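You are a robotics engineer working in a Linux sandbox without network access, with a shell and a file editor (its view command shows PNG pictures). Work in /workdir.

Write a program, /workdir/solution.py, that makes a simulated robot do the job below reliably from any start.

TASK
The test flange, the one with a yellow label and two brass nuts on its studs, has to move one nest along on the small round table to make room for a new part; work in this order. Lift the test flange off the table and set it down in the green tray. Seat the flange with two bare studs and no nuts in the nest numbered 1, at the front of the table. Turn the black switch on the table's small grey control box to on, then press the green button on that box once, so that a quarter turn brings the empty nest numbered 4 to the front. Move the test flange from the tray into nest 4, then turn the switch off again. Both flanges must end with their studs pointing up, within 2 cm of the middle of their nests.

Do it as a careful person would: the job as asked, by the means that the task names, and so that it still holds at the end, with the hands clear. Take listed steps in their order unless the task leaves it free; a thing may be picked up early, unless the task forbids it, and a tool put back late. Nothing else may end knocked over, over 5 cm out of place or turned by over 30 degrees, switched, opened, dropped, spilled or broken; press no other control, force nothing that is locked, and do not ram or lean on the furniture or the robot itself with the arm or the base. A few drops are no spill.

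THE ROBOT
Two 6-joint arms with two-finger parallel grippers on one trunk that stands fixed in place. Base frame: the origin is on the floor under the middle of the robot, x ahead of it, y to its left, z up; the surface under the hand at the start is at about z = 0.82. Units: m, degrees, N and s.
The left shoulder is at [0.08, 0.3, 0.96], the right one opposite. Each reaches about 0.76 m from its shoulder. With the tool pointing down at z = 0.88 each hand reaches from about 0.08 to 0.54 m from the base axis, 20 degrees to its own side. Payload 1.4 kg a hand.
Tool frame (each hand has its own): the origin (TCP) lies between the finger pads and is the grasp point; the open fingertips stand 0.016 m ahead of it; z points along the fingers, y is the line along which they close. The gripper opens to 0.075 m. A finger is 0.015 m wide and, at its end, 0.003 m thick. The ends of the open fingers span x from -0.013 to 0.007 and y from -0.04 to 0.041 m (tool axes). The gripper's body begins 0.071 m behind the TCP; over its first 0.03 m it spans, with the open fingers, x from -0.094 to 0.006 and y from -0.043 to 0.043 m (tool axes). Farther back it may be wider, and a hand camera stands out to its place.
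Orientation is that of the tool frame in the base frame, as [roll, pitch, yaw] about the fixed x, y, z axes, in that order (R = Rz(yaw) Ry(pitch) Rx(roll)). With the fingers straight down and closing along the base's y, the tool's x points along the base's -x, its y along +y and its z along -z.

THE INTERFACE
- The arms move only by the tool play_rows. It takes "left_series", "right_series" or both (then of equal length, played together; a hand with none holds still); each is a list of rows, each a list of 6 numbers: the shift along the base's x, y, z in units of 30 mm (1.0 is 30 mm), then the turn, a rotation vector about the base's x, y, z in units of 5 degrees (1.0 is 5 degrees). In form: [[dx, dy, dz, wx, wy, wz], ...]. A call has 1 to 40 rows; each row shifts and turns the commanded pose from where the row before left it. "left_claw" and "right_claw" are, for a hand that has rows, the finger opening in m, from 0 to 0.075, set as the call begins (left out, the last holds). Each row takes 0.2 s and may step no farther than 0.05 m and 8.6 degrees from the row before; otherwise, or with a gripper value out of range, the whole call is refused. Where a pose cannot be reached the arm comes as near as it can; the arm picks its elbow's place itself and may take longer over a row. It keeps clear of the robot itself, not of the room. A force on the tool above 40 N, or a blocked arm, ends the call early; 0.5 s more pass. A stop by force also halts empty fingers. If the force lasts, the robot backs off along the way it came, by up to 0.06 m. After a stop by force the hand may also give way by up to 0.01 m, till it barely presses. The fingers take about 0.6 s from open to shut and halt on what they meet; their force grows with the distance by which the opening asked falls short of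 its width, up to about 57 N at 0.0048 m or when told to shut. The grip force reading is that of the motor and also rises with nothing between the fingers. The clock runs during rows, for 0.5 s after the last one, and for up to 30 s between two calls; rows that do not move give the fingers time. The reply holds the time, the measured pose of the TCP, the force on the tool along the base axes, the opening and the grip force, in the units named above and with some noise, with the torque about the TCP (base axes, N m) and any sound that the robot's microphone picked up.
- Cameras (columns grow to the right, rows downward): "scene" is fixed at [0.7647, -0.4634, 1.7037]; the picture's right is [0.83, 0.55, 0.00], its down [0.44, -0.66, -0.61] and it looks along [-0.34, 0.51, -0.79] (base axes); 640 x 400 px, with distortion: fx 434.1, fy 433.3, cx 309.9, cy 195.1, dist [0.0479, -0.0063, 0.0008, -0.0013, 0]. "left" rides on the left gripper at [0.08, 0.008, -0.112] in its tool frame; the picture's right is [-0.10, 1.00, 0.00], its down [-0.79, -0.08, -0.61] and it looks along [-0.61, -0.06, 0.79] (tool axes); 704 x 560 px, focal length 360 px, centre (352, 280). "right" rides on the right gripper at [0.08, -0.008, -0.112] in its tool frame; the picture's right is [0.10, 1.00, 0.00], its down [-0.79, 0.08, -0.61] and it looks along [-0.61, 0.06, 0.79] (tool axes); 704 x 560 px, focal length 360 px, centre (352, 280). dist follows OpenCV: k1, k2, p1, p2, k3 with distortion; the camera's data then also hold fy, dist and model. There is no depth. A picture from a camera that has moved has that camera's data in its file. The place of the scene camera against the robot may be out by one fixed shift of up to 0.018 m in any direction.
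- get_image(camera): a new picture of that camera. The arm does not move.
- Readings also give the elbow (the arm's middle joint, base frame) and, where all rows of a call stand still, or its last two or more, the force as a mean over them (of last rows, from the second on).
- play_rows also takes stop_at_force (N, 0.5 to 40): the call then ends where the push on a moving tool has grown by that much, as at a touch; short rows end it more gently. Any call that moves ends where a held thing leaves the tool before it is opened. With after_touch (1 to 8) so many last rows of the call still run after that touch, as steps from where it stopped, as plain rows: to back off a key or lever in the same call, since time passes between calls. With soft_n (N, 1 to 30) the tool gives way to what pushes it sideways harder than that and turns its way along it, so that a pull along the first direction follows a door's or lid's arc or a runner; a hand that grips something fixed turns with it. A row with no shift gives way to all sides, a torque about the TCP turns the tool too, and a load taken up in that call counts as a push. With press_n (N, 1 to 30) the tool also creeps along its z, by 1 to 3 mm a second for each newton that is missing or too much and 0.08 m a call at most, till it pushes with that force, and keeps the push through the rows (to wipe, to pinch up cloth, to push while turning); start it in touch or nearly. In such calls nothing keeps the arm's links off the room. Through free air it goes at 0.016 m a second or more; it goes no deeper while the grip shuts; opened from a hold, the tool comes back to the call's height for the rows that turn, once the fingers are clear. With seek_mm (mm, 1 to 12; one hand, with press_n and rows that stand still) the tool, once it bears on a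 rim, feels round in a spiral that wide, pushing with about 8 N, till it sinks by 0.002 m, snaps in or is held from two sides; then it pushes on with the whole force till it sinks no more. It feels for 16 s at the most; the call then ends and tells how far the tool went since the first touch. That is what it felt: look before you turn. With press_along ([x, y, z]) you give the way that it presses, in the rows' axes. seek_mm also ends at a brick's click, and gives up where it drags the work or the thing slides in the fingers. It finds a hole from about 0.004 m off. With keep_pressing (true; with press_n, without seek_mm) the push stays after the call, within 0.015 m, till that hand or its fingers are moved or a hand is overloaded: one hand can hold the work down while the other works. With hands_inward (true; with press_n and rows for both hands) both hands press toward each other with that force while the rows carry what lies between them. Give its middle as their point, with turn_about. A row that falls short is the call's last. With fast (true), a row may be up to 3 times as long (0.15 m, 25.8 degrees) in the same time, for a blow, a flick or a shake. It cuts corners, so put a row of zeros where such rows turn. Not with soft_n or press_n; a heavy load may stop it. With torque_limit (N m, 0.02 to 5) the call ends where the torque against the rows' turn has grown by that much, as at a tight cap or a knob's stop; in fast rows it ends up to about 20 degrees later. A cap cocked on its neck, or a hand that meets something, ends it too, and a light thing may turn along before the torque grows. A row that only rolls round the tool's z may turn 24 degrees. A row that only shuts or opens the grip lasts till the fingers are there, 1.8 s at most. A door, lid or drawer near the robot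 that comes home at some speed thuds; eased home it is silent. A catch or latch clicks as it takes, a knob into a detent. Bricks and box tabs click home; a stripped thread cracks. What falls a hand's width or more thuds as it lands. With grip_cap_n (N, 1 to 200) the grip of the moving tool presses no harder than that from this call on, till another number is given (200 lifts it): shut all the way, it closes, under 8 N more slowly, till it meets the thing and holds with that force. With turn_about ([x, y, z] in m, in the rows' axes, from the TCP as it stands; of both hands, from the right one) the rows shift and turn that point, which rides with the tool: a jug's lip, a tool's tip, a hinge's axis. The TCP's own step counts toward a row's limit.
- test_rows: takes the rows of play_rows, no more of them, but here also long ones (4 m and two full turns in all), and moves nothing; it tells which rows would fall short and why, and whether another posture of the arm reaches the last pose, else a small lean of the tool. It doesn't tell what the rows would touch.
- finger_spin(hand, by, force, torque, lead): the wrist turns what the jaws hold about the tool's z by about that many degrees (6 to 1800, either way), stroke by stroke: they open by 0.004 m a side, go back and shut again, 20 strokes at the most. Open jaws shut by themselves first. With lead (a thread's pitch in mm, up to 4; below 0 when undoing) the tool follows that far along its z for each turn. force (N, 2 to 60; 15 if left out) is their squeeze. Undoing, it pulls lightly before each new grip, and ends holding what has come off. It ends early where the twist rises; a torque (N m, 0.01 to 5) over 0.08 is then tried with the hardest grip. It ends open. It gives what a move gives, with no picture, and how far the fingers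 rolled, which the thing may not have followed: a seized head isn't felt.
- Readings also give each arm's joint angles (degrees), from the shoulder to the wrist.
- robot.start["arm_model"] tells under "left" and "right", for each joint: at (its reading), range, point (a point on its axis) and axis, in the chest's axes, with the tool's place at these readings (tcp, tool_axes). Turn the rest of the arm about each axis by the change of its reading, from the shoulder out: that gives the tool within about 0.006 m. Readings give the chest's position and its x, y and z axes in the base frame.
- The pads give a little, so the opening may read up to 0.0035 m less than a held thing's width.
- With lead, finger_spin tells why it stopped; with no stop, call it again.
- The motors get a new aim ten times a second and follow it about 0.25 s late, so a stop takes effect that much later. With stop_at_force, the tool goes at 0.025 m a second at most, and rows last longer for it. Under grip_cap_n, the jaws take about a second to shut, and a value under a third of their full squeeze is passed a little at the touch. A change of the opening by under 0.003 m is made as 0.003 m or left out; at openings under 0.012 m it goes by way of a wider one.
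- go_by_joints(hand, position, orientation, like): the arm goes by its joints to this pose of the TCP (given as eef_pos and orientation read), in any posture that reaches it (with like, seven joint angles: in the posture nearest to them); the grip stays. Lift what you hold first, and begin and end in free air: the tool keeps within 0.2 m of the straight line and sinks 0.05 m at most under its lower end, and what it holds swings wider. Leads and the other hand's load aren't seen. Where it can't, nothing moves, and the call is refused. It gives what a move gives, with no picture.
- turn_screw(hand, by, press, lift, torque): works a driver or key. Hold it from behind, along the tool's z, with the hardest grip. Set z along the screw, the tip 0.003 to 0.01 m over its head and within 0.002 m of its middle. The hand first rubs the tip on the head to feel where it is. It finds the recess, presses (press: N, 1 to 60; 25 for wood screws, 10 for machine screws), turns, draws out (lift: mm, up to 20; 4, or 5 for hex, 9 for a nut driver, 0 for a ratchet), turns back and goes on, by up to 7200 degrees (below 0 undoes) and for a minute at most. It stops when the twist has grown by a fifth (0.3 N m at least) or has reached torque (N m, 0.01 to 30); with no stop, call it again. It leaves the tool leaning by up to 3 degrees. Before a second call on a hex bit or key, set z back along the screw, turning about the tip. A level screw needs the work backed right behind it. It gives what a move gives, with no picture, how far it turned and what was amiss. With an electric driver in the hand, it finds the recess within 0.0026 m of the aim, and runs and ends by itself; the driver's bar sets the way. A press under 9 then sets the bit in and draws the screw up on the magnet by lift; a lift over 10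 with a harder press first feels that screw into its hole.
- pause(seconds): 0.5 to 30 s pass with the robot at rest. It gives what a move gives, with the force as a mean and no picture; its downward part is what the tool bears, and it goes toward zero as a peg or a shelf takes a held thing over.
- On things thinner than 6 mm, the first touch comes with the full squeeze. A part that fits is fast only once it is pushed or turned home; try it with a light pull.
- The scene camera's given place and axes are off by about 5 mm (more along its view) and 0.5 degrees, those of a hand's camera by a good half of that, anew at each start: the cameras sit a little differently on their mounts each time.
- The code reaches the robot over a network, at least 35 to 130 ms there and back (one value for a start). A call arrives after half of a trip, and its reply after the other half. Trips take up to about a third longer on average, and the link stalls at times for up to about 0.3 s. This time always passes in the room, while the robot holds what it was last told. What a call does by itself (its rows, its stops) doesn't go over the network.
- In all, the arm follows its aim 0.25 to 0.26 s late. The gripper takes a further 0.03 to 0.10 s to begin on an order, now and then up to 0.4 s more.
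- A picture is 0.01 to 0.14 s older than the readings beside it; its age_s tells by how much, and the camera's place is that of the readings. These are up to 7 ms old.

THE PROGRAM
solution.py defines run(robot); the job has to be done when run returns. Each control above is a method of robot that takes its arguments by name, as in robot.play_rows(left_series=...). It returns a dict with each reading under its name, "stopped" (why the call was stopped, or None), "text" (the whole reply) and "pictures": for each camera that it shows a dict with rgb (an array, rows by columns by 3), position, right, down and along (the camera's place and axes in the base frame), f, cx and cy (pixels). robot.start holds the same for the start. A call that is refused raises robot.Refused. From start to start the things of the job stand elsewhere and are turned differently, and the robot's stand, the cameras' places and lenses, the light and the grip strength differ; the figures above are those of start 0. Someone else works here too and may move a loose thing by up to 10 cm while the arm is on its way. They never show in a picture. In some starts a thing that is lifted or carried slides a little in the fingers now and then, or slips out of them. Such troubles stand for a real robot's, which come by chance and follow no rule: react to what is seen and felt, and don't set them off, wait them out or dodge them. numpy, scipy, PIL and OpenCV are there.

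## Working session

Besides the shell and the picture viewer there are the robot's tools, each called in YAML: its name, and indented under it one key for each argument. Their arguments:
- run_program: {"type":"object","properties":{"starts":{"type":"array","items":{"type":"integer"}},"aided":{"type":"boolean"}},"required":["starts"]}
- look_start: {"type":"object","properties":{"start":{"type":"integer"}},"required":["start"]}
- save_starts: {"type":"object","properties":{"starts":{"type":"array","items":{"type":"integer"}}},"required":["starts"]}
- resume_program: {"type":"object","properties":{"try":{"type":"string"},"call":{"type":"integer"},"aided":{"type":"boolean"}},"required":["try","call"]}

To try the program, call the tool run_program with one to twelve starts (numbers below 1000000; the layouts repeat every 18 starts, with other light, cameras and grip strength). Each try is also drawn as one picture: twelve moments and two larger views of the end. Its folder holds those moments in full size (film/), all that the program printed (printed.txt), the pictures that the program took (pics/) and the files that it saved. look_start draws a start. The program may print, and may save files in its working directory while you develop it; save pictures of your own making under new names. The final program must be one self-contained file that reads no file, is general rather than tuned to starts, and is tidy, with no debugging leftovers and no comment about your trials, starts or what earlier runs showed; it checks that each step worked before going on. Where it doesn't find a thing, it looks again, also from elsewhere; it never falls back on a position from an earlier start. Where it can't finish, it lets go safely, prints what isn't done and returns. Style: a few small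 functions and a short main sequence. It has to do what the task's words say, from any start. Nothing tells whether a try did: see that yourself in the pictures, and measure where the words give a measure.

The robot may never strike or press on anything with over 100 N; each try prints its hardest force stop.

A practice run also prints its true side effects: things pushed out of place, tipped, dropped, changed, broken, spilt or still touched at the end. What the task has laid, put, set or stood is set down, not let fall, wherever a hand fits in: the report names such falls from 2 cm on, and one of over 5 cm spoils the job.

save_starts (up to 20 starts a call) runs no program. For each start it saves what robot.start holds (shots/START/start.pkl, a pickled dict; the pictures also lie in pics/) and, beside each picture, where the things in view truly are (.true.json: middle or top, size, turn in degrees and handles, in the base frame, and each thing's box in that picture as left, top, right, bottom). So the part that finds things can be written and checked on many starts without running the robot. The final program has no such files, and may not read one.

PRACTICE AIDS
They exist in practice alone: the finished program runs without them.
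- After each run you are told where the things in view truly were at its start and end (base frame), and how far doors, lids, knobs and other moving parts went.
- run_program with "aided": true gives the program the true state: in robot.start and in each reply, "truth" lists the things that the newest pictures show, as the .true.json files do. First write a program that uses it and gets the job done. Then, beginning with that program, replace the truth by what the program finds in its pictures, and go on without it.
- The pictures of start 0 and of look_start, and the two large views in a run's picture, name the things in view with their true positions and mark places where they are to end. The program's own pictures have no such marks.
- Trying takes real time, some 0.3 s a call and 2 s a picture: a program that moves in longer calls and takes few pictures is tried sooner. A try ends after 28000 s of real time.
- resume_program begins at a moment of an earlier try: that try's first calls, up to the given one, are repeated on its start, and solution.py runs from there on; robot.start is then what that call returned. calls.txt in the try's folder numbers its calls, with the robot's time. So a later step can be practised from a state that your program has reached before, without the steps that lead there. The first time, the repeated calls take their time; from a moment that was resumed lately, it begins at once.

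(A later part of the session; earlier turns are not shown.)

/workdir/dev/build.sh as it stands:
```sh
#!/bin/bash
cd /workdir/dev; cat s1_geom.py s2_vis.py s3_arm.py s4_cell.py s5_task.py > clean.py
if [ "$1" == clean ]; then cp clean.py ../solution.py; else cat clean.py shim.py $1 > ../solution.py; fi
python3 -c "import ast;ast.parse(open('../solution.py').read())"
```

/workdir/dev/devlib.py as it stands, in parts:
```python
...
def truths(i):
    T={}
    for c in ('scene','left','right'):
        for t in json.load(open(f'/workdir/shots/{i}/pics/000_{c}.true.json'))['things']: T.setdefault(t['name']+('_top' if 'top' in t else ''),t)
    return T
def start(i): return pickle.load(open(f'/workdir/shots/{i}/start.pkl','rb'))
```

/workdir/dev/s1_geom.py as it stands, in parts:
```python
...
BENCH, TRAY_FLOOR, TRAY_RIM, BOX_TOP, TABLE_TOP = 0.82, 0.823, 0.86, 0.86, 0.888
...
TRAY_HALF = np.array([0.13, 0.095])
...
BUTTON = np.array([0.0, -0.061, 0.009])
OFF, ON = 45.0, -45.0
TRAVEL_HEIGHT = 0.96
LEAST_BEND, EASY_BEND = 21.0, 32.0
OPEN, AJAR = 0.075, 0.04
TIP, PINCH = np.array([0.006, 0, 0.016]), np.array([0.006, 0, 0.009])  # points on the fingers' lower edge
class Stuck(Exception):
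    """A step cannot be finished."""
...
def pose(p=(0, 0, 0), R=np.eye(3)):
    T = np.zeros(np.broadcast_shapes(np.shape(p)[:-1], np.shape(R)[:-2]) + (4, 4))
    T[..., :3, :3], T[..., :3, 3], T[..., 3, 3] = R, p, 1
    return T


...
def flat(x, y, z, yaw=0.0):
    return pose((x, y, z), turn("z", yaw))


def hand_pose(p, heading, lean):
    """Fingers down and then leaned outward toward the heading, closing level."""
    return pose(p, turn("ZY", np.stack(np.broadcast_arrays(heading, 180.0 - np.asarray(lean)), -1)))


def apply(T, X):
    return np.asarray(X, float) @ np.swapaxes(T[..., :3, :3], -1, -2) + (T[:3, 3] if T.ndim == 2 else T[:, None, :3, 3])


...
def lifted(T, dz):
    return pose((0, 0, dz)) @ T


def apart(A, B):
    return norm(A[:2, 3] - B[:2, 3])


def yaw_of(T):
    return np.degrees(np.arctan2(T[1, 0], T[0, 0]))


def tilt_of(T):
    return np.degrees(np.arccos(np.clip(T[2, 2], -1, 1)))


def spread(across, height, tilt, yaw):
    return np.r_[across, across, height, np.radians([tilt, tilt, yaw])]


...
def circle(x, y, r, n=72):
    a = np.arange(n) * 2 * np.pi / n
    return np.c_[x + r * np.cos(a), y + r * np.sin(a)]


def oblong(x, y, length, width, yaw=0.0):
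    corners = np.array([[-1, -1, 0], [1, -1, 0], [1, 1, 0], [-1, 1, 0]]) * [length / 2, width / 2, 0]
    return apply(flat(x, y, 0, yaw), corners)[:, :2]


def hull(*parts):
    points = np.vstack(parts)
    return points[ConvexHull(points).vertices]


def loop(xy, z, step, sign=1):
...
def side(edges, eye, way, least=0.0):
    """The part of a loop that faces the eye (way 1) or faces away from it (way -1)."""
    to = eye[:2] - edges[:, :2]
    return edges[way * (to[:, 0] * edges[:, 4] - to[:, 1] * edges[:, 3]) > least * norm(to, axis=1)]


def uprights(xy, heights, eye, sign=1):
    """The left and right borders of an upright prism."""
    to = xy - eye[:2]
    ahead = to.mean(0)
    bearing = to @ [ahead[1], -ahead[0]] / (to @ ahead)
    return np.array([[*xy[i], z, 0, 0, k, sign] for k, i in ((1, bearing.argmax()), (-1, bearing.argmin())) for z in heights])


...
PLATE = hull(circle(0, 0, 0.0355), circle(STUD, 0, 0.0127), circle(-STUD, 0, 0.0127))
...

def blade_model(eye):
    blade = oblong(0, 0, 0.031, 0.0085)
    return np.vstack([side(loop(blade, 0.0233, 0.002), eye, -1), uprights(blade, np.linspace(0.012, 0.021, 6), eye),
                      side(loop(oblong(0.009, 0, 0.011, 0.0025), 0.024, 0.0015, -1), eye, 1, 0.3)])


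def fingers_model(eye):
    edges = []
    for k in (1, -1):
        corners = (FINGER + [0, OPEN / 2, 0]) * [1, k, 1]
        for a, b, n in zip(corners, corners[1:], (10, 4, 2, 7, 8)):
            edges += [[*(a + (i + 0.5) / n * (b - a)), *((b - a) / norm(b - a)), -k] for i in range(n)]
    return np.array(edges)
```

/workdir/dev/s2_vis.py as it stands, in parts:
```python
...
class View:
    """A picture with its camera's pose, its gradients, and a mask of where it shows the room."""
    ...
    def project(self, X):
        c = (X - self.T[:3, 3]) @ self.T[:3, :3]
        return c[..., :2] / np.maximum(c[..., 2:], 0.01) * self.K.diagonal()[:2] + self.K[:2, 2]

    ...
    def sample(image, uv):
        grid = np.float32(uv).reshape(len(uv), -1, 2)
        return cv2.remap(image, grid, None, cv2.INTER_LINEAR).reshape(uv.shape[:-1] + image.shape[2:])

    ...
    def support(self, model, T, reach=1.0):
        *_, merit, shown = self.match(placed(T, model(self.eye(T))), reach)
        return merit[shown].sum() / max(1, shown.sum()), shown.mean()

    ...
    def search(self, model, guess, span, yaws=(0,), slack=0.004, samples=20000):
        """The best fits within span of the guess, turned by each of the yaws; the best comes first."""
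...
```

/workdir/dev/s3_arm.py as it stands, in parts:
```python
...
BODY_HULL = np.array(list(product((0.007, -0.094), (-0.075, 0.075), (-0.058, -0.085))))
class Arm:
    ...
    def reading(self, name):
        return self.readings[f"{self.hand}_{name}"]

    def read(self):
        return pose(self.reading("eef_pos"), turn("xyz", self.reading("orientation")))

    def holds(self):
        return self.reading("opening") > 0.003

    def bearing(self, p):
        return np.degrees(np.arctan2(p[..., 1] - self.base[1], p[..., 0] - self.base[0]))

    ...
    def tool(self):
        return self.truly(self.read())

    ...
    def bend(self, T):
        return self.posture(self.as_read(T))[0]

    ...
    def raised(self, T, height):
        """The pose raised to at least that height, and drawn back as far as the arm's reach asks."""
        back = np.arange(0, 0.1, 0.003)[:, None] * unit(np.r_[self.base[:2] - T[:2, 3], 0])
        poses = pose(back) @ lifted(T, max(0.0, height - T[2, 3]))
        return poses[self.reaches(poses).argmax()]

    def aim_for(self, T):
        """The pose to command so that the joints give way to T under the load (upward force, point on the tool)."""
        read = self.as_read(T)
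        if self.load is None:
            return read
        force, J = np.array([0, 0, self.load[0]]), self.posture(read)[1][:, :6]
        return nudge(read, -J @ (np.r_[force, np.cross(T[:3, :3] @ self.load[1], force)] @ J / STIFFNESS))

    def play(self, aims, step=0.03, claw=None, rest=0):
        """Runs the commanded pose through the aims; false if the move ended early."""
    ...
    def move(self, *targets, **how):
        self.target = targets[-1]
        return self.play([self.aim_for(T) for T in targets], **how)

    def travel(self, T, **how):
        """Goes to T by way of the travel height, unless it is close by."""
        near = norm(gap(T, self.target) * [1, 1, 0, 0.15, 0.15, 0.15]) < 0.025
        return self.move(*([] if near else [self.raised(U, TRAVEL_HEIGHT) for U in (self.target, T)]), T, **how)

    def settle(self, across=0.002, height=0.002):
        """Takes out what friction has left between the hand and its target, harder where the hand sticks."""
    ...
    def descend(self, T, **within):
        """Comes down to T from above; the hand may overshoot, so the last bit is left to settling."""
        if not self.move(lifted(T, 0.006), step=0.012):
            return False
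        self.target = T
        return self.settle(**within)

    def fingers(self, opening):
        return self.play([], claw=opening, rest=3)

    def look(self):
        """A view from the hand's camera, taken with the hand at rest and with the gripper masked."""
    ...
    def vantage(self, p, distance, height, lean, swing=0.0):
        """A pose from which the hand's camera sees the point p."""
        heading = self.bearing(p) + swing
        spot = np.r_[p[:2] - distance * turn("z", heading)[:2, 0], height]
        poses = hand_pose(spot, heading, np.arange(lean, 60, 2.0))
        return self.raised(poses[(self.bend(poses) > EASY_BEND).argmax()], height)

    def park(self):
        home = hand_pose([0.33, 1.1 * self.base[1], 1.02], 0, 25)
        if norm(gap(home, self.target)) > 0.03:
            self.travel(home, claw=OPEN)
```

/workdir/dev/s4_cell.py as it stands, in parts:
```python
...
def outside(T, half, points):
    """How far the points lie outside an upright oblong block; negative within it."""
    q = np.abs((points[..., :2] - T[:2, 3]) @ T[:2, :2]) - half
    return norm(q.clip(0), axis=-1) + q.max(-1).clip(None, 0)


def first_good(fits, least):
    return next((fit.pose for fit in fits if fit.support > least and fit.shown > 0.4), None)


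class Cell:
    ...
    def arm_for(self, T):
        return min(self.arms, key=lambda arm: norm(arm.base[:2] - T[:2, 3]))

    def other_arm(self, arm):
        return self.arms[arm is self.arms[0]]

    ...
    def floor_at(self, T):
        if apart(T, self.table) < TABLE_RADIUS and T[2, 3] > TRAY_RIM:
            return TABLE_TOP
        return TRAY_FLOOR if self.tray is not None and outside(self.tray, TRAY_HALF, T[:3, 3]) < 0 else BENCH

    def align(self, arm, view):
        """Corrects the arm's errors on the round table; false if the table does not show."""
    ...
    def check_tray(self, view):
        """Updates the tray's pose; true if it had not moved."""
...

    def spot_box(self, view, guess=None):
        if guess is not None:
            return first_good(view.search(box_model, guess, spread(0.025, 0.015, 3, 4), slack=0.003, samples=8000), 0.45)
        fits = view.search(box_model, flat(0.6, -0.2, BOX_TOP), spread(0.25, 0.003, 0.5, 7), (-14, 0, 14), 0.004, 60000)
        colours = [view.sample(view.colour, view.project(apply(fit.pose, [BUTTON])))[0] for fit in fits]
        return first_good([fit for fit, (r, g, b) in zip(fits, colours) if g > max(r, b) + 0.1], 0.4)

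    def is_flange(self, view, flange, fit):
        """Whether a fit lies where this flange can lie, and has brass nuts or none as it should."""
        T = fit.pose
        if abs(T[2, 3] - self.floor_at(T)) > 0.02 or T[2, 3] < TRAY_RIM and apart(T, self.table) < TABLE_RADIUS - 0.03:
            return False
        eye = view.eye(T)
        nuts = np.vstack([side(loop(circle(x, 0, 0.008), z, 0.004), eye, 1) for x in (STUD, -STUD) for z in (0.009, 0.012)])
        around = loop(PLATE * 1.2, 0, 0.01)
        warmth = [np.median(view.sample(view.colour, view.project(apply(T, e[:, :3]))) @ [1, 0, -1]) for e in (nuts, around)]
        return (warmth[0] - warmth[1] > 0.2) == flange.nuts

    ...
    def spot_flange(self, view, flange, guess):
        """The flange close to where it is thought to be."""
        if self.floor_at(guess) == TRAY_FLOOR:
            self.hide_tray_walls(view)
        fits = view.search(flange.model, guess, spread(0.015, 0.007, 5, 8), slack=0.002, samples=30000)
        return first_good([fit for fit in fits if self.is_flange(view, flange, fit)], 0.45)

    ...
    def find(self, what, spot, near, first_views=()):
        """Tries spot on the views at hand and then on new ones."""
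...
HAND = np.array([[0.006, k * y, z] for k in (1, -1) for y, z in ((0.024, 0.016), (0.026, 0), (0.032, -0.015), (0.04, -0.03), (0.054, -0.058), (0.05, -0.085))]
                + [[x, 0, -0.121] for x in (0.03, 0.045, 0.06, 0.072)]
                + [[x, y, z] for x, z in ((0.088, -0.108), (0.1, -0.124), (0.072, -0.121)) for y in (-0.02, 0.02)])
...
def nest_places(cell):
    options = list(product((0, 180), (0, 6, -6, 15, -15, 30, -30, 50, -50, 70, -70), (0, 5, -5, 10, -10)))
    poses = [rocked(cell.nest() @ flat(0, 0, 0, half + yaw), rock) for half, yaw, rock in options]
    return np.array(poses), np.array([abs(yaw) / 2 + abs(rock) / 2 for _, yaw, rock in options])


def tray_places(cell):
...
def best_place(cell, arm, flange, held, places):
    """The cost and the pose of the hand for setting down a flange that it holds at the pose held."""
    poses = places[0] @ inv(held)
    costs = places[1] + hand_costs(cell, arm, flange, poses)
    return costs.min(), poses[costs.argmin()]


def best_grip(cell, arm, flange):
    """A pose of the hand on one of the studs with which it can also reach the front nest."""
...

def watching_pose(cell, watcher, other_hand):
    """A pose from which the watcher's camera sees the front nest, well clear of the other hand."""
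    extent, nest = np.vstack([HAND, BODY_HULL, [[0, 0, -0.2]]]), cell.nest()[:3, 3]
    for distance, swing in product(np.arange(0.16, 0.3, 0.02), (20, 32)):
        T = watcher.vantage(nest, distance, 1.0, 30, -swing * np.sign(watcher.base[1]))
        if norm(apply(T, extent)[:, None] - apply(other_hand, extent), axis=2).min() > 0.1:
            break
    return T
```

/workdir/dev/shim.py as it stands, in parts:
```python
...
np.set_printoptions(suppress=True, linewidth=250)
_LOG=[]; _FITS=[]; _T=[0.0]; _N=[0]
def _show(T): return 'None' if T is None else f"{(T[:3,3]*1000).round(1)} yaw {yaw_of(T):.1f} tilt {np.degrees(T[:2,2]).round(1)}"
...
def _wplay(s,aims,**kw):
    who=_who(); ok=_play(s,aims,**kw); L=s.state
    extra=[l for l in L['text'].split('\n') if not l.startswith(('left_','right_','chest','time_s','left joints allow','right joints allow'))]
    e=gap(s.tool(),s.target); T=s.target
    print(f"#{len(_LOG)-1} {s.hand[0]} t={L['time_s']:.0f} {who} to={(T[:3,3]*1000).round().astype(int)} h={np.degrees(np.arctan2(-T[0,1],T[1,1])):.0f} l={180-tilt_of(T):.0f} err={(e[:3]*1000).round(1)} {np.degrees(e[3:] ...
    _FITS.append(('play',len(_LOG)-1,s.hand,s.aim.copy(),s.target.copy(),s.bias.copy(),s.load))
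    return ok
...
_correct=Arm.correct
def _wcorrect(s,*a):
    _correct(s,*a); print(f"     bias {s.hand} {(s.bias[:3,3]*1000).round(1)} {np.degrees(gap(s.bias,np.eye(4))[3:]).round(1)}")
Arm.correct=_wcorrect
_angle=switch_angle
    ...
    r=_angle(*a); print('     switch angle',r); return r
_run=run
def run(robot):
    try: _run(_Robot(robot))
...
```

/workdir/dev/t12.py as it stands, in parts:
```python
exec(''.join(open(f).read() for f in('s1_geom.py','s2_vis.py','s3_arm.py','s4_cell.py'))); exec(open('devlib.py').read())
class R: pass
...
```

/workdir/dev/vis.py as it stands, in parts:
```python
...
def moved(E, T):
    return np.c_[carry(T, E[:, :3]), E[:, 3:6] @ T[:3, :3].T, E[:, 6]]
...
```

```bash
cd /workdir/dev; python3 - <<'EOF'
s=open('s1_geom.py').read()
old=s[s.index('def blade_model'):s.index('def fingers_model')]
new='''def blade_model(eye):
    blade = hull(oblong(0, 0, 0.0307, 0.0045), oblong(0, 0, 0.0272, 0.008))
    return np.vstack([side(loop(blade, 0.0233, 0.002), eye, -1), uprights(blade, np.linspace(0.012, 0.021, 6), eye),
                      loop(oblong(0.0076, 0, 0.0107, 0.0027), 0.025, 0.0015, -1)])


'''
open('s1_geom.py','w').write(s.replace(old,new))
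EOF
cat > s5_task.py <<'EOF'
# ---------------------------------------------------------------- moving a flange

def look_for(cell, arm, flange):
    """Updates the flange's pose from where the hand is, or else from elsewhere; true if it had not moved."""
    view, before = arm.look(), flange.pose
    if cell.floor_at(before) == TABLE_TOP:
        cell.align(arm, view)
    elif cell.floor_at(before) == TRAY_FLOOR:
        cell.check_tray(view)
    seen = cell.spot_flange(view, flange, before)
    if seen is None:
        seek = partial(cell.seek_flange, flange=flange, near=before, within=0.16)
        flange.pose = cell.find(flange.name, seek, before, [view])
        return False
    flange.pose = seen
    return apart(seen, before) < 0.012


def let_go(arm):
    arm.load = None
    arm.fingers(AJAR)
    arm.move(arm.over(arm.target, 0.07), step=0.02, rest=1)


def take_stud(arm, grip):
    """Shuts the fingers on a stud, a little higher each time that they meet its nut instead."""
    arm.fingers(0.0)
    for rise in (0.003, 0.006):
        if arm.reading("opening") < 0.0115:
            break
        arm.fingers(AJAR)
        arm.target = lifted(grip, rise)
        arm.settle(height=0.001)
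        arm.fingers(0.0)
    return 0.005 < arm.reading("opening") < 0.0115


def pick_up(cell, arm, flange):
    """Lifts the flange by a stud and gives its pose in the hand, or None if that did not work."""
    cell.other_arm(arm).park()
    if not (arm.travel(arm.over(best_grip(cell, arm, flange)), claw=AJAR, rest=1) and look_for(cell, arm, flange)):
        return None
    grip = best_grip(cell, arm, flange)
    if not (arm.travel(arm.over(grip, 0.04)) and arm.descend(grip)):
        return None
    if not take_stud(arm, grip):
        return let_go(arm)
    held = inv(arm.tool()) @ flange.pose
    arm.load = (-flange.weight, apply(held, [0, 0, 0.006]))
    arm.move(grip, lifted(grip, 0.012), arm.raised(grip, max(TRAVEL_HEIGHT, grip[2, 3] + 0.045)), step=0.015)
    return held


def planned(cell, arm, flange, held, places):
    """The hand's pose at the best of the places; if it reaches none, at the place that the flange came from."""
    cost, place = best_place(cell, arm, flange, held, places)
    return place if np.isfinite(cost) else flange.pose @ inv(held)


def carry(arm, T):
    """True if the flange has come to T and is still in the hand."""
    return any(arm.holds() and arm.travel(T, step=0.025, rest=1) for _ in range(3)) and arm.holds()


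def ease_down(arm, place, stir):
    """Lowers the hand until the flange bears on what is under it, and slides it round by stir to let it drop in."""
    arm.move(place, step=0.01)
    if arm.holds():
        arm.load, pressed = None, lifted(place, -0.012)
        around = [pose((x, 1.7 * y, 0)) @ pressed for x, y in circle(0, 0, stir, 8)[[*range(8), 0]] if stir]
        arm.move(pressed, *around, pressed, step=0.012)
        arm.move(lifted(place, arm.tool()[2, 3] - place[2, 3]), step=0.012)


def set_in_tray(cell, arm, flange, held):
    for _ in range(4):
        place = planned(cell, arm, flange, held, tray_places(cell))
        if not carry(arm, arm.raised(place, TRAVEL_HEIGHT - 0.01)) or cell.check_tray(arm.look()):
            break
    place = planned(cell, arm, flange, held, tray_places(cell))
    if carry(arm, arm.over(place)) and arm.move(lifted(place, 0.012), step=0.015):
        arm.settle(0.004, 0.006)
    if arm.holds():
        ease_down(arm, place, stir=0.0)
    return held


def hanging(cell, arm, flange, held):
    """The flange's pose in the hand as the other hand's camera sees it hang over the nest."""
    watcher = cell.other_arm(arm)
    for swing in (20, 35):
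        watcher.travel(watching_pose(cell, watcher, arm.target, swing), claw=OPEN, rest=1)
        view = watcher.look()
        if arm.holds() and cell.align(watcher, view):
            fits = view.search(flange.model, arm.tool() @ held, spread(0.018, 0.014, 9, 12), slack=0.003, samples=60000)
            if first_good(fits, 0.47) is not None:
                return inv(arm.tool()) @ first_good(fits, 0.47)
    return held


def seat_in_nest(cell, arm, flange, held):
    if carry(arm, arm.over(planned(cell, arm, flange, held, nest_places(cell)), 0.035)):
        held = hanging(cell, arm, flange, held)
    place = planned(cell, arm, flange, held, nest_places(cell))
    if carry(arm, arm.over(place, 0.03)) and arm.move(lifted(place, 0.012), step=0.012):
        arm.settle(0.0015, 0.004)
    if arm.holds():
        ease_down(arm, place, stir=0.006)
    return held


def in_tray(cell, flange, strict):
    rim = apply(flange.pose, np.c_[PLATE, np.zeros(len(PLATE))])
    return outside(cell.tray, TRAY_HALF, rim).max() < 0.003 and tilt_of(flange.pose) < 8


def in_nest(cell, flange, strict):
    """Strictly, the flange lies flat between the nest's blocks; else it is just well within what is asked."""
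    if strict:
        return apart(flange.pose, cell.nest()) < 0.009 and tilt_of(flange.pose) < 1.6 and flange.pose[2, 3] < TABLE_TOP + 0.0025
    return apart(flange.pose, cell.nest()) < 0.015


def transfer(cell, arm, flange, set_down, arrived):
    """Moves the flange until it has been set down by the hand and the hand's camera shows it in its place."""
    settings = 0
    for _ in range(14):
        held = pick_up(cell, arm, flange)
        if held is None:
            continue
        held = set_down(cell, arm, flange, held)
        where, kept = arm.tool() @ held, arm.holds()
        flange.pose, settings = flat(*where[:2, 3], cell.floor_at(where), yaw_of(where)), settings + kept
        let_go(arm)
        look_for(cell, arm, flange)
        if kept and arrived(cell, flange, strict=settings < 3):
            return
    raise Stuck(f"the {flange.name} does not get to its place")


# ---------------------------------------------------------------- the control box

def switch_angle(view, box):
    """Where the blade of the switch points, in degrees from the box's own ahead."""
    angles = np.arange(ON, OFF + 1, 3.0)
    return angles[np.argmax([view.support(blade_model, box @ flat(0, 0, 0, angle), 1.2)[0] for angle in angles])]


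def look_at_switch(cell, arm):
    cell.other_arm(arm).park()
    for distance, swing in ((0.05, 0), (0.09, 15), (0.09, -15)):
        arm.travel(arm.vantage(apply(cell.box, BUTTON / 3), distance, BOX_TOP + 0.1, 30, swing), claw=OPEN, rest=1)
        view = arm.look()
        if cell.check_box(view):
            return switch_angle(view, cell.box)
    raise Stuck("the hand does not see the control box")


def leaned(cell, arm, poses_at):
    """The poses, in the box's frame, at the least lean of the hand that leaves the elbow well bent."""
    options = [poses_at(lean) for lean in range(28, 62, 2)]
    bends = np.array([arm.bend(lifted(cell.box @ poses, 0.015)).min() for poses in options])
    if bends.max() < LEAST_BEND:
        raise Stuck("the control box is out of reach")
    return options[bends.clip(None, EASY_BEND).argmax()]


def hover_at_box(cell, arm, local, claw):
    """Brings the hand over a pose given in the box's frame and finds the box again from there."""
    return arm.travel(arm.over(cell.box @ local), claw=claw, rest=1) and cell.check_box(arm.look())


def set_switch(cell, goal):
    """Takes the blade of the switch between the fingers and swings the hand about its axis."""
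    arm = cell.arm_for(cell.box)
    for _ in range(5):
        angle = look_at_switch(cell, arm)
        if abs(angle - goal) < 10:
            return
        arc = np.array([flat(0, 0, 0, a) for a in np.linspace(angle, goal + 3 * np.sign(goal), 13)])
        path = leaned(cell, arm, lambda lean: arc @ hand_pose([-0.003, 0, 0.013], 0, lean) @ pose(-TIP))
        if hover_at_box(cell, arm, path[0], 0.03) and arm.descend(cell.box @ path[0]):
            arm.fingers(0.0)
            if arm.holds():
                arm.move(*cell.box @ path[1:], step=0.025, rest=1)
            arm.fingers(0.03)
        arm.move(arm.over(arm.target), step=0.015)
    raise Stuck("the switch does not turn")


def press_button(cell, arm, force):
    """One stroke down and up with the tips of the shut fingers, begun well clear of the button."""
    heading = arm.bearing(cell.box[:3, 3]) - yaw_of(cell.box)
    local = leaned(cell, arm, lambda lean: hand_pose(BUTTON, heading, lean) @ pose(-TIP))
    if hover_at_box(cell, arm, local, 0.0) and arm.descend(lifted(cell.box @ local, 0.02), height=0.004):
        top = cell.box @ local
        touch, arm.load = arm.aim_for(top), (force, TIP)
        arm.play([touch, arm.aim_for(lifted(top, -0.004))], step=0.008, rest=1)
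        arm.load = None
        arm.move(top, arm.over(top), step=0.025)


def has_turned(cell, arm):
    """Whether the front nest is empty rather than holding the bare flange."""
    for distance, height in ((0.33, 1.02), (0.30, 1.05), (0.36, 1.0), (0.27, 1.04)):
        arm.travel(arm.vantage(cell.table[:3, 3], distance, height, 30), claw=OPEN, rest=8)
        view = arm.look()
        if cell.align(arm, view):
            if cell.spot_flange(view, cell.bare, cell.nest()) is not None:
                return False
            if view.support(ring_model, cell.nest(), 1.5)[0] > 0.5:
                return True
    raise Stuck("neither an empty nest nor the bare flange shows at the front of the round table")


def index_table(cell):
    arm = cell.arm_for(cell.box)
    for force in (5, 7, 9, 11):
        press_button(cell, arm, force)
        if has_turned(cell, cell.other_arm(arm)):
            cell.bare.pose = cell.nest(1)
            return
        set_switch(cell, ON)
    raise Stuck("the round table does not turn")


# ---------------------------------------------------------------- the job

def check_flanges(cell):
    scene = cell.scene()
    for flange, nest in ((cell.test, cell.nest()), (cell.bare, cell.nest(1))):
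        if apart(cell.find(flange.name, partial(cell.spot_flange, flange=flange, guess=nest), nest, [scene]), nest) > 0.02:
            raise Stuck(f"the {flange.name} is no longer in its nest")


def run(robot):
    cell = Cell(robot)
    steps = [
        ("find the things", cell.survey),
        ("test flange into the tray", lambda: transfer(cell, cell.arm_for(cell.tray), cell.test, set_in_tray, in_tray)),
        ("bare flange into nest 1", lambda: transfer(cell, cell.arm_for(cell.bare.pose), cell.bare, seat_in_nest, in_nest)),
        ("switch on", lambda: set_switch(cell, ON)),
        ("quarter turn", lambda: index_table(cell)),
        ("test flange into nest 4", lambda: transfer(cell, cell.arm_for(cell.tray), cell.test, seat_in_nest, in_nest)),
        ("switch off", lambda: set_switch(cell, OFF)),
        ("last check of both flanges", lambda: check_flanges(cell)),
    ]
    for done, (_, step) in enumerate(steps):
        try:
            step()
        except (Stuck, robot.Refused) as why:
            print(f"Stopped: {why}. Not done: {', '.join(name for name, _ in steps[done:])}.")
            break
    for arm in cell.arms:
        arm.park()
EOF
python3 - <<'EOF'
s=open('/workdir/dev/s3_arm.py').read()
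s=s.replace('''    def aim_for(self, T):''','''    def over(self, T, height=0.055):
        return self.raised(T, T[2, 3] + height)

    def aim_for(self, T):''')
open('/workdir/dev/s3_arm.py','w').write(s)
s=open('/workdir/dev/s4_cell.py').read()
old=s[s.index('    def spot_box'):s.index('    def is_flange')]
new='''    def spot_box(self, view):
        fits = view.search(box_model, flat(0.6, -0.2, BOX_TOP), spread(0.25, 0.003, 0.5, 7), (-14, 0, 14), 0.004, 60000)
        colours = [view.sample(view.colour, view.project(apply(fit.pose, [BUTTON])))[0] for fit in fits]
        return first_good([fit for fit, (r, g, b) in zip(fits, colours) if g > max(r, b) + 0.1], 0.4)

    def check_box(self, view):
        """Updates the box's pose from a close view; false if it does not show there."""
        seen = first_good(view.search(box_model, self.box, spread(0.025, 0.015, 3, 4), slack=0.003, samples=8000), 0.45)
        if seen is not None:
            self.box = seen
        return seen is not None

'''
s=s.replace(old,new)
old=s[s.index('def watching_pose'):]
new='''def watching_pose(cell, watcher, other_hand, swing):
    """A pose from which the watcher's camera sees the front nest, well clear of the other hand."""
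    extent, nest = np.vstack([HAND, BODY_HULL, [[0, 0, -0.2]]]), cell.nest()[:3, 3]
    for distance, more in product(np.arange(0.16, 0.3, 0.02), (0, 12)):
        T = watcher.vantage(nest, distance, 1.0, 30, -(swing + more) * np.sign(watcher.base[1]))
        if norm(apply(T, extent)[:, None] - apply(other_hand, extent), axis=2).min() > 0.1:
            break
    return T


'''
s=s.replace(old,new)
open('/workdir/dev/s4_cell.py','w').write(s)
s=open('/workdir/dev/shim.py').read()
s=s.replace("L=s.state","L=s.readings").replace("s.bias.copy()","s.errors.copy()")
s=s.replace("""if not l.startswith(('left_','right_','chest','time_s','left joints allow','right joints allow'))]""","""if not l.startswith(('left_','right_','chest','time_s','left joints allow','right joints allow')) and not ('so far' in l and l in _SEEN)]
    _SEEN.update(extra)""")
s=s.replace("_LOG=[]; _FITS=[];","_SEEN=set(); _LOG=[]; _FITS=[];")
old=s[s.index('def _wcorrect'):s.index('Arm.correct=_wcorrect')]
s=s.replace(old,'''def _wcorrect(s,*a,**k):
    r=_correct(s,*a,**k); print(f"     errors {s.hand} {np.degrees(s.errors[:6]).round(1)} {(s.errors[6:9]*1000).round(1)} {np.degrees(s.errors[9:]).round(1)}"); return r
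''')
s=s.replace("_run=run\n","""_support=View.support
def _wsupport(s,model,*a,**k):
    r=_support(s,model,*a,**k)
    if model is ring_model: print('     ring',np.round(r,2))
    return r
View.support=_wsupport
_run=run
""")
open('/workdir/dev/shim.py','w').write(s)
EOF
tail -c 200 s3_arm.py | cat -A | tail -4; tail -c 100 s1_geom.py | cat -A | tail -3; tail -c 100 s2_vis.py | cat -A | tail -3; ./build.sh; python3 -m pyflakes clean.py 2>&1 | head; wc clean.py; cat t12.py
```

```text
        if norm(gap(home, self.target)) > 0.03:$
            self.travel(home, claw=OPEN)$
$
$
    return np.array(edges)$
$
$
        return sorted(fits, key=lambda fit: -fit.support * fit.shown)$
$
$
python3.13: No module named pyflakes
 1085  6396 51792 clean.py
exec(''.join(open(f).read() for f in('s1_geom.py','s2_vis.py','s3_arm.py','s4_cell.py'))); exec(open('devlib.py').read())
class R: pass
def info(c,arm,f,T): return f"l={180-tilt_of(T):.0f} h={np.degrees(np.arctan2(-T[0,1],T[1,1]))-arm.bearing(T[:3,3]):4.0f} b={arm.bend(T):.0f} room={c.room(apply(T[None],HAND),f)[0]*1000:.0f}"
ERR=eval(sys.argv[1])
for i in range(18):
    t0=time.time(); r=R(); r.start=start(i); c=Cell(r); T=truths(i); n=T['round table nest one_top']['top']
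    for a in c.arms: a.errors=np.r_[np.radians(ERR),0,0,-.003,0,0,0]
    c.table=flat(n[0]+.128,n[1],TABLE_TOP); g=T['green tray']; c.tray=flat(*g['centre'][:2],BENCH,g['yaw']); c.box=flat(n[0]-.056,n[1]-.223,BOX_TOP)
    c.bare.pose=flat(*T['bare studded flange']['centre'][:2],BENCH,90); t=T['studded test flange']; c.test.pose=flat(*t['centre'][:2],TABLE_TOP,t['yaw'])
    out=[]
    for arm,f,places in ((c.arms[0],c.test,tray_places),(c.arms[1],c.bare,nest_places),(c.arms[0],c.test,nest_places)):
        try: G=best_grip(c,arm,f)
        except Stuck as e: out.append(str(e)); continue
        held=inv(G)@f.pose; cost,p=best_place(c,arm,f,held,places(c)); F=p@held
        out.append(f"{info(c,arm,f,G)} > {info(c,arm,f,p)} c={cost:.1f} y={yaw_of(F)%180:.0f} t={tilt_of(F):.0f}")
        f.pose=flat(*F[:2,3],c.floor_at(F),yaw_of(F)) if f is c.test else c.nest(1)
    print(f"{i:2d} {n[0]} {n[1]:6.3f}",' | '.join(out),f"{time.time()-t0:.0f}s")
```

```bash
cd /workdir/dev; python3 - <<'EOF'
s=open('s5_task.py').read()
s=s.replace('''        return let_go(arm)
    held = inv(arm.tool()) @ flange.pose
''','''        let_go(arm)
        return None
    grip, held = arm.target, inv(arm.tool()) @ flange.pose
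''')
open('s5_task.py','w').write(s)
EOF
./build.sh; cat devlib.py; cat > t13.py <<'EOF'
exec(open('clean.py').read()); exec(open('devlib.py').read())
class R: pass
for i in range(18):
    r=R(); r.start=start(i); c=Cell(r); T=truths(i); n=T['round table nest one_top']['top']
    c.table=flat(n[0]+.128,n[1],TABLE_TOP); c.box=flat(n[0]-.056,n[1]-.223,BOX_TOP); arm=c.arms[1]
    arc = np.array([flat(0, 0, 0, a) for a in np.linspace(45, -48, 13)])
    path = leaned(c, arm, lambda lean: arc @ hand_pose([-0.003, 0, 0.013], 0, lean) @ pose(-TIP))
    heading = arm.bearing(c.box[:3, 3]) - yaw_of(c.box)
    local = leaned(c, arm, lambda lean: hand_pose(BUTTON, heading, lean) @ pose(-TIP))
    print(i,n,180-tilt_of(path[0]),arm.bend(c.box@path).round(),180-tilt_of(local),arm.bend(c.box@local).round())
EOF
python3 t13.py
```

```text
import pickle,os,json,time,sys
np.set_printoptions(suppress=True,linewidth=220)
from sheet import sheet
def draw(view,items,scale=2,crop=None,flip=True,margin=25):
    im=cv2.resize(np.uint8((np.exp(view.colour)-20).clip(0,255))[:,:,::-1],None,fx=scale,fy=scale,interpolation=cv2.INTER_CUBIC); allp=[]
    for model,T in items:
        E=placed(T,model(view.eye(T))); uv,n,off,w,seen=view.match(E,1)
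        for u,nn,ww,s in zip(uv,n,w,seen):
            if not s: continue
            c=(u+.5)*scale-.5; t=np.array([nn[1],-nn[0]])*2.0
            cv2.line(im,tuple(np.int32((c-t)*16)),tuple(np.int32((c+t)*16)),(0,255,0) if ww>.4 else (0,0,255),1,cv2.LINE_AA,4); allp.append(c)
    if crop and allp:
        a=np.maximum(np.min(allp,0)-margin,0).astype(int); b=(np.max(allp,0)+margin).astype(int); im=im[a[1]:b[1],a[0]:b[0]]
    return im[::-1,::-1].copy() if flip else im
def show(T): return f"{(T[:3,3]*1000).round(1)} yaw {yaw_of(T):.1f} tilt {np.degrees(T[:2,2]).round(1)}"
def truths(i):
    T={}
    for c in ('scene','left','right'):
        for t in json.load(open(f'/workdir/shots/{i}/pics/000_{c}.true.json'))['things']: T.setdefault(t['name']+('_top' if 'top' in t else ''),t)
    return T
def start(i): return pickle.load(open(f'/workdir/shots/{i}/start.pkl','rb'))
0 [0.587, -0.025, 0.888] 28.0 [69. 71. 73. 74. 75. 75. 75. 74. 73. 71. 68. 65. 62.] 28.00000000000003 76.0
1 [0.687, 0.025, 0.888] 54.0 [68. 73. 77. 80. 81. 81. 80. 77. 73. 68. 61. 51. 36.] 32.0 41.0
2 [0.637, 0.025, 0.888] 34.0 [57. 61. 63. 65. 65. 65. 64. 63. 60. 56. 51. 45. 37.] 28.0 56.0
3 [0.637, 0.025, 0.888] 34.0 [57. 61. 63. 65. 66. 65. 64. 63. 60. 56. 51. 45. 37.] 28.0 56.0
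4 [0.637, 0.025, 0.888] 34.0 [57. 61. 63. 65. 65. 65. 64. 63. 60. 56. 51. 45. 37.] 28.0 56.0
5 [0.687, 0.025, 0.888] 54.0 [68. 73. 77. 79. 81. 81. 79. 77. 73. 68. 61. 51. 36.] 32.0 40.0
6 [0.637, 0.025, 0.888] 34.0 [57. 61. 63. 65. 66. 65. 65. 63. 60. 56. 52. 45. 37.] 28.0 56.0
7 [0.587, 0.025, 0.888] 28.0 [68. 70. 71. 72. 73. 72. 72. 70. 69. 66. 63. 59. 55.] 28.0 75.0
8 [0.587, 0.025, 0.888] 28.0 [68. 70. 71. 72. 73. 73. 72. 71. 69. 66. 63. 59. 55.] 28.0 75.0
9 [0.687, 0.025, 0.888] 54.0 [68. 73. 77. 79. 81. 81. 79. 77. 73. 68. 61. 51. 36.] 32.0 40.0
10 [0.637, 0.025, 0.888] 34.0 [57. 61. 63. 65. 66. 65. 64. 63. 60. 56. 51. 45. 37.] 28.0 56.0
11 [0.687, -0.025, 0.888] 46.0 [54. 61. 65. 68. 70. 71. 71. 69. 66. 62. 56. 49. 38.] 32.0 41.0
12 [0.687, 0.025, 0.888] 54.0 [68. 73. 77. 79. 81. 81. 79. 77. 73. 68. 61. 51. 36.] 32.0 40.0
13 [0.687, 0.025, 0.888] 54.0 [68. 73. 77. 79. 81. 81. 79. 77. 73. 68. 61. 51. 36.] 32.0 40.0
14 [0.687, 0.025, 0.888] 54.0 [68. 73. 77. 79. 81. 81. 79. 77. 73. 68. 61. 51. 36.] 32.0 40.0
15 [0.637, -0.025, 0.888] 28.0 [47. 51. 53. 55. 56. 57. 56. 55. 54. 51. 48. 43. 38.] 28.0 57.0
16 [0.587, 0.025, 0.888] 28.0 [68. 70. 71. 72. 73. 73. 72. 71. 69. 66. 63. 59. 55.] 28.0 75.0
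17 [0.687, 0.025, 0.888] 54.0 [68. 73. 77. 79. 81. 81. 79. 77. 73. 68. 61. 51. 36.] 32.0 41.0
```

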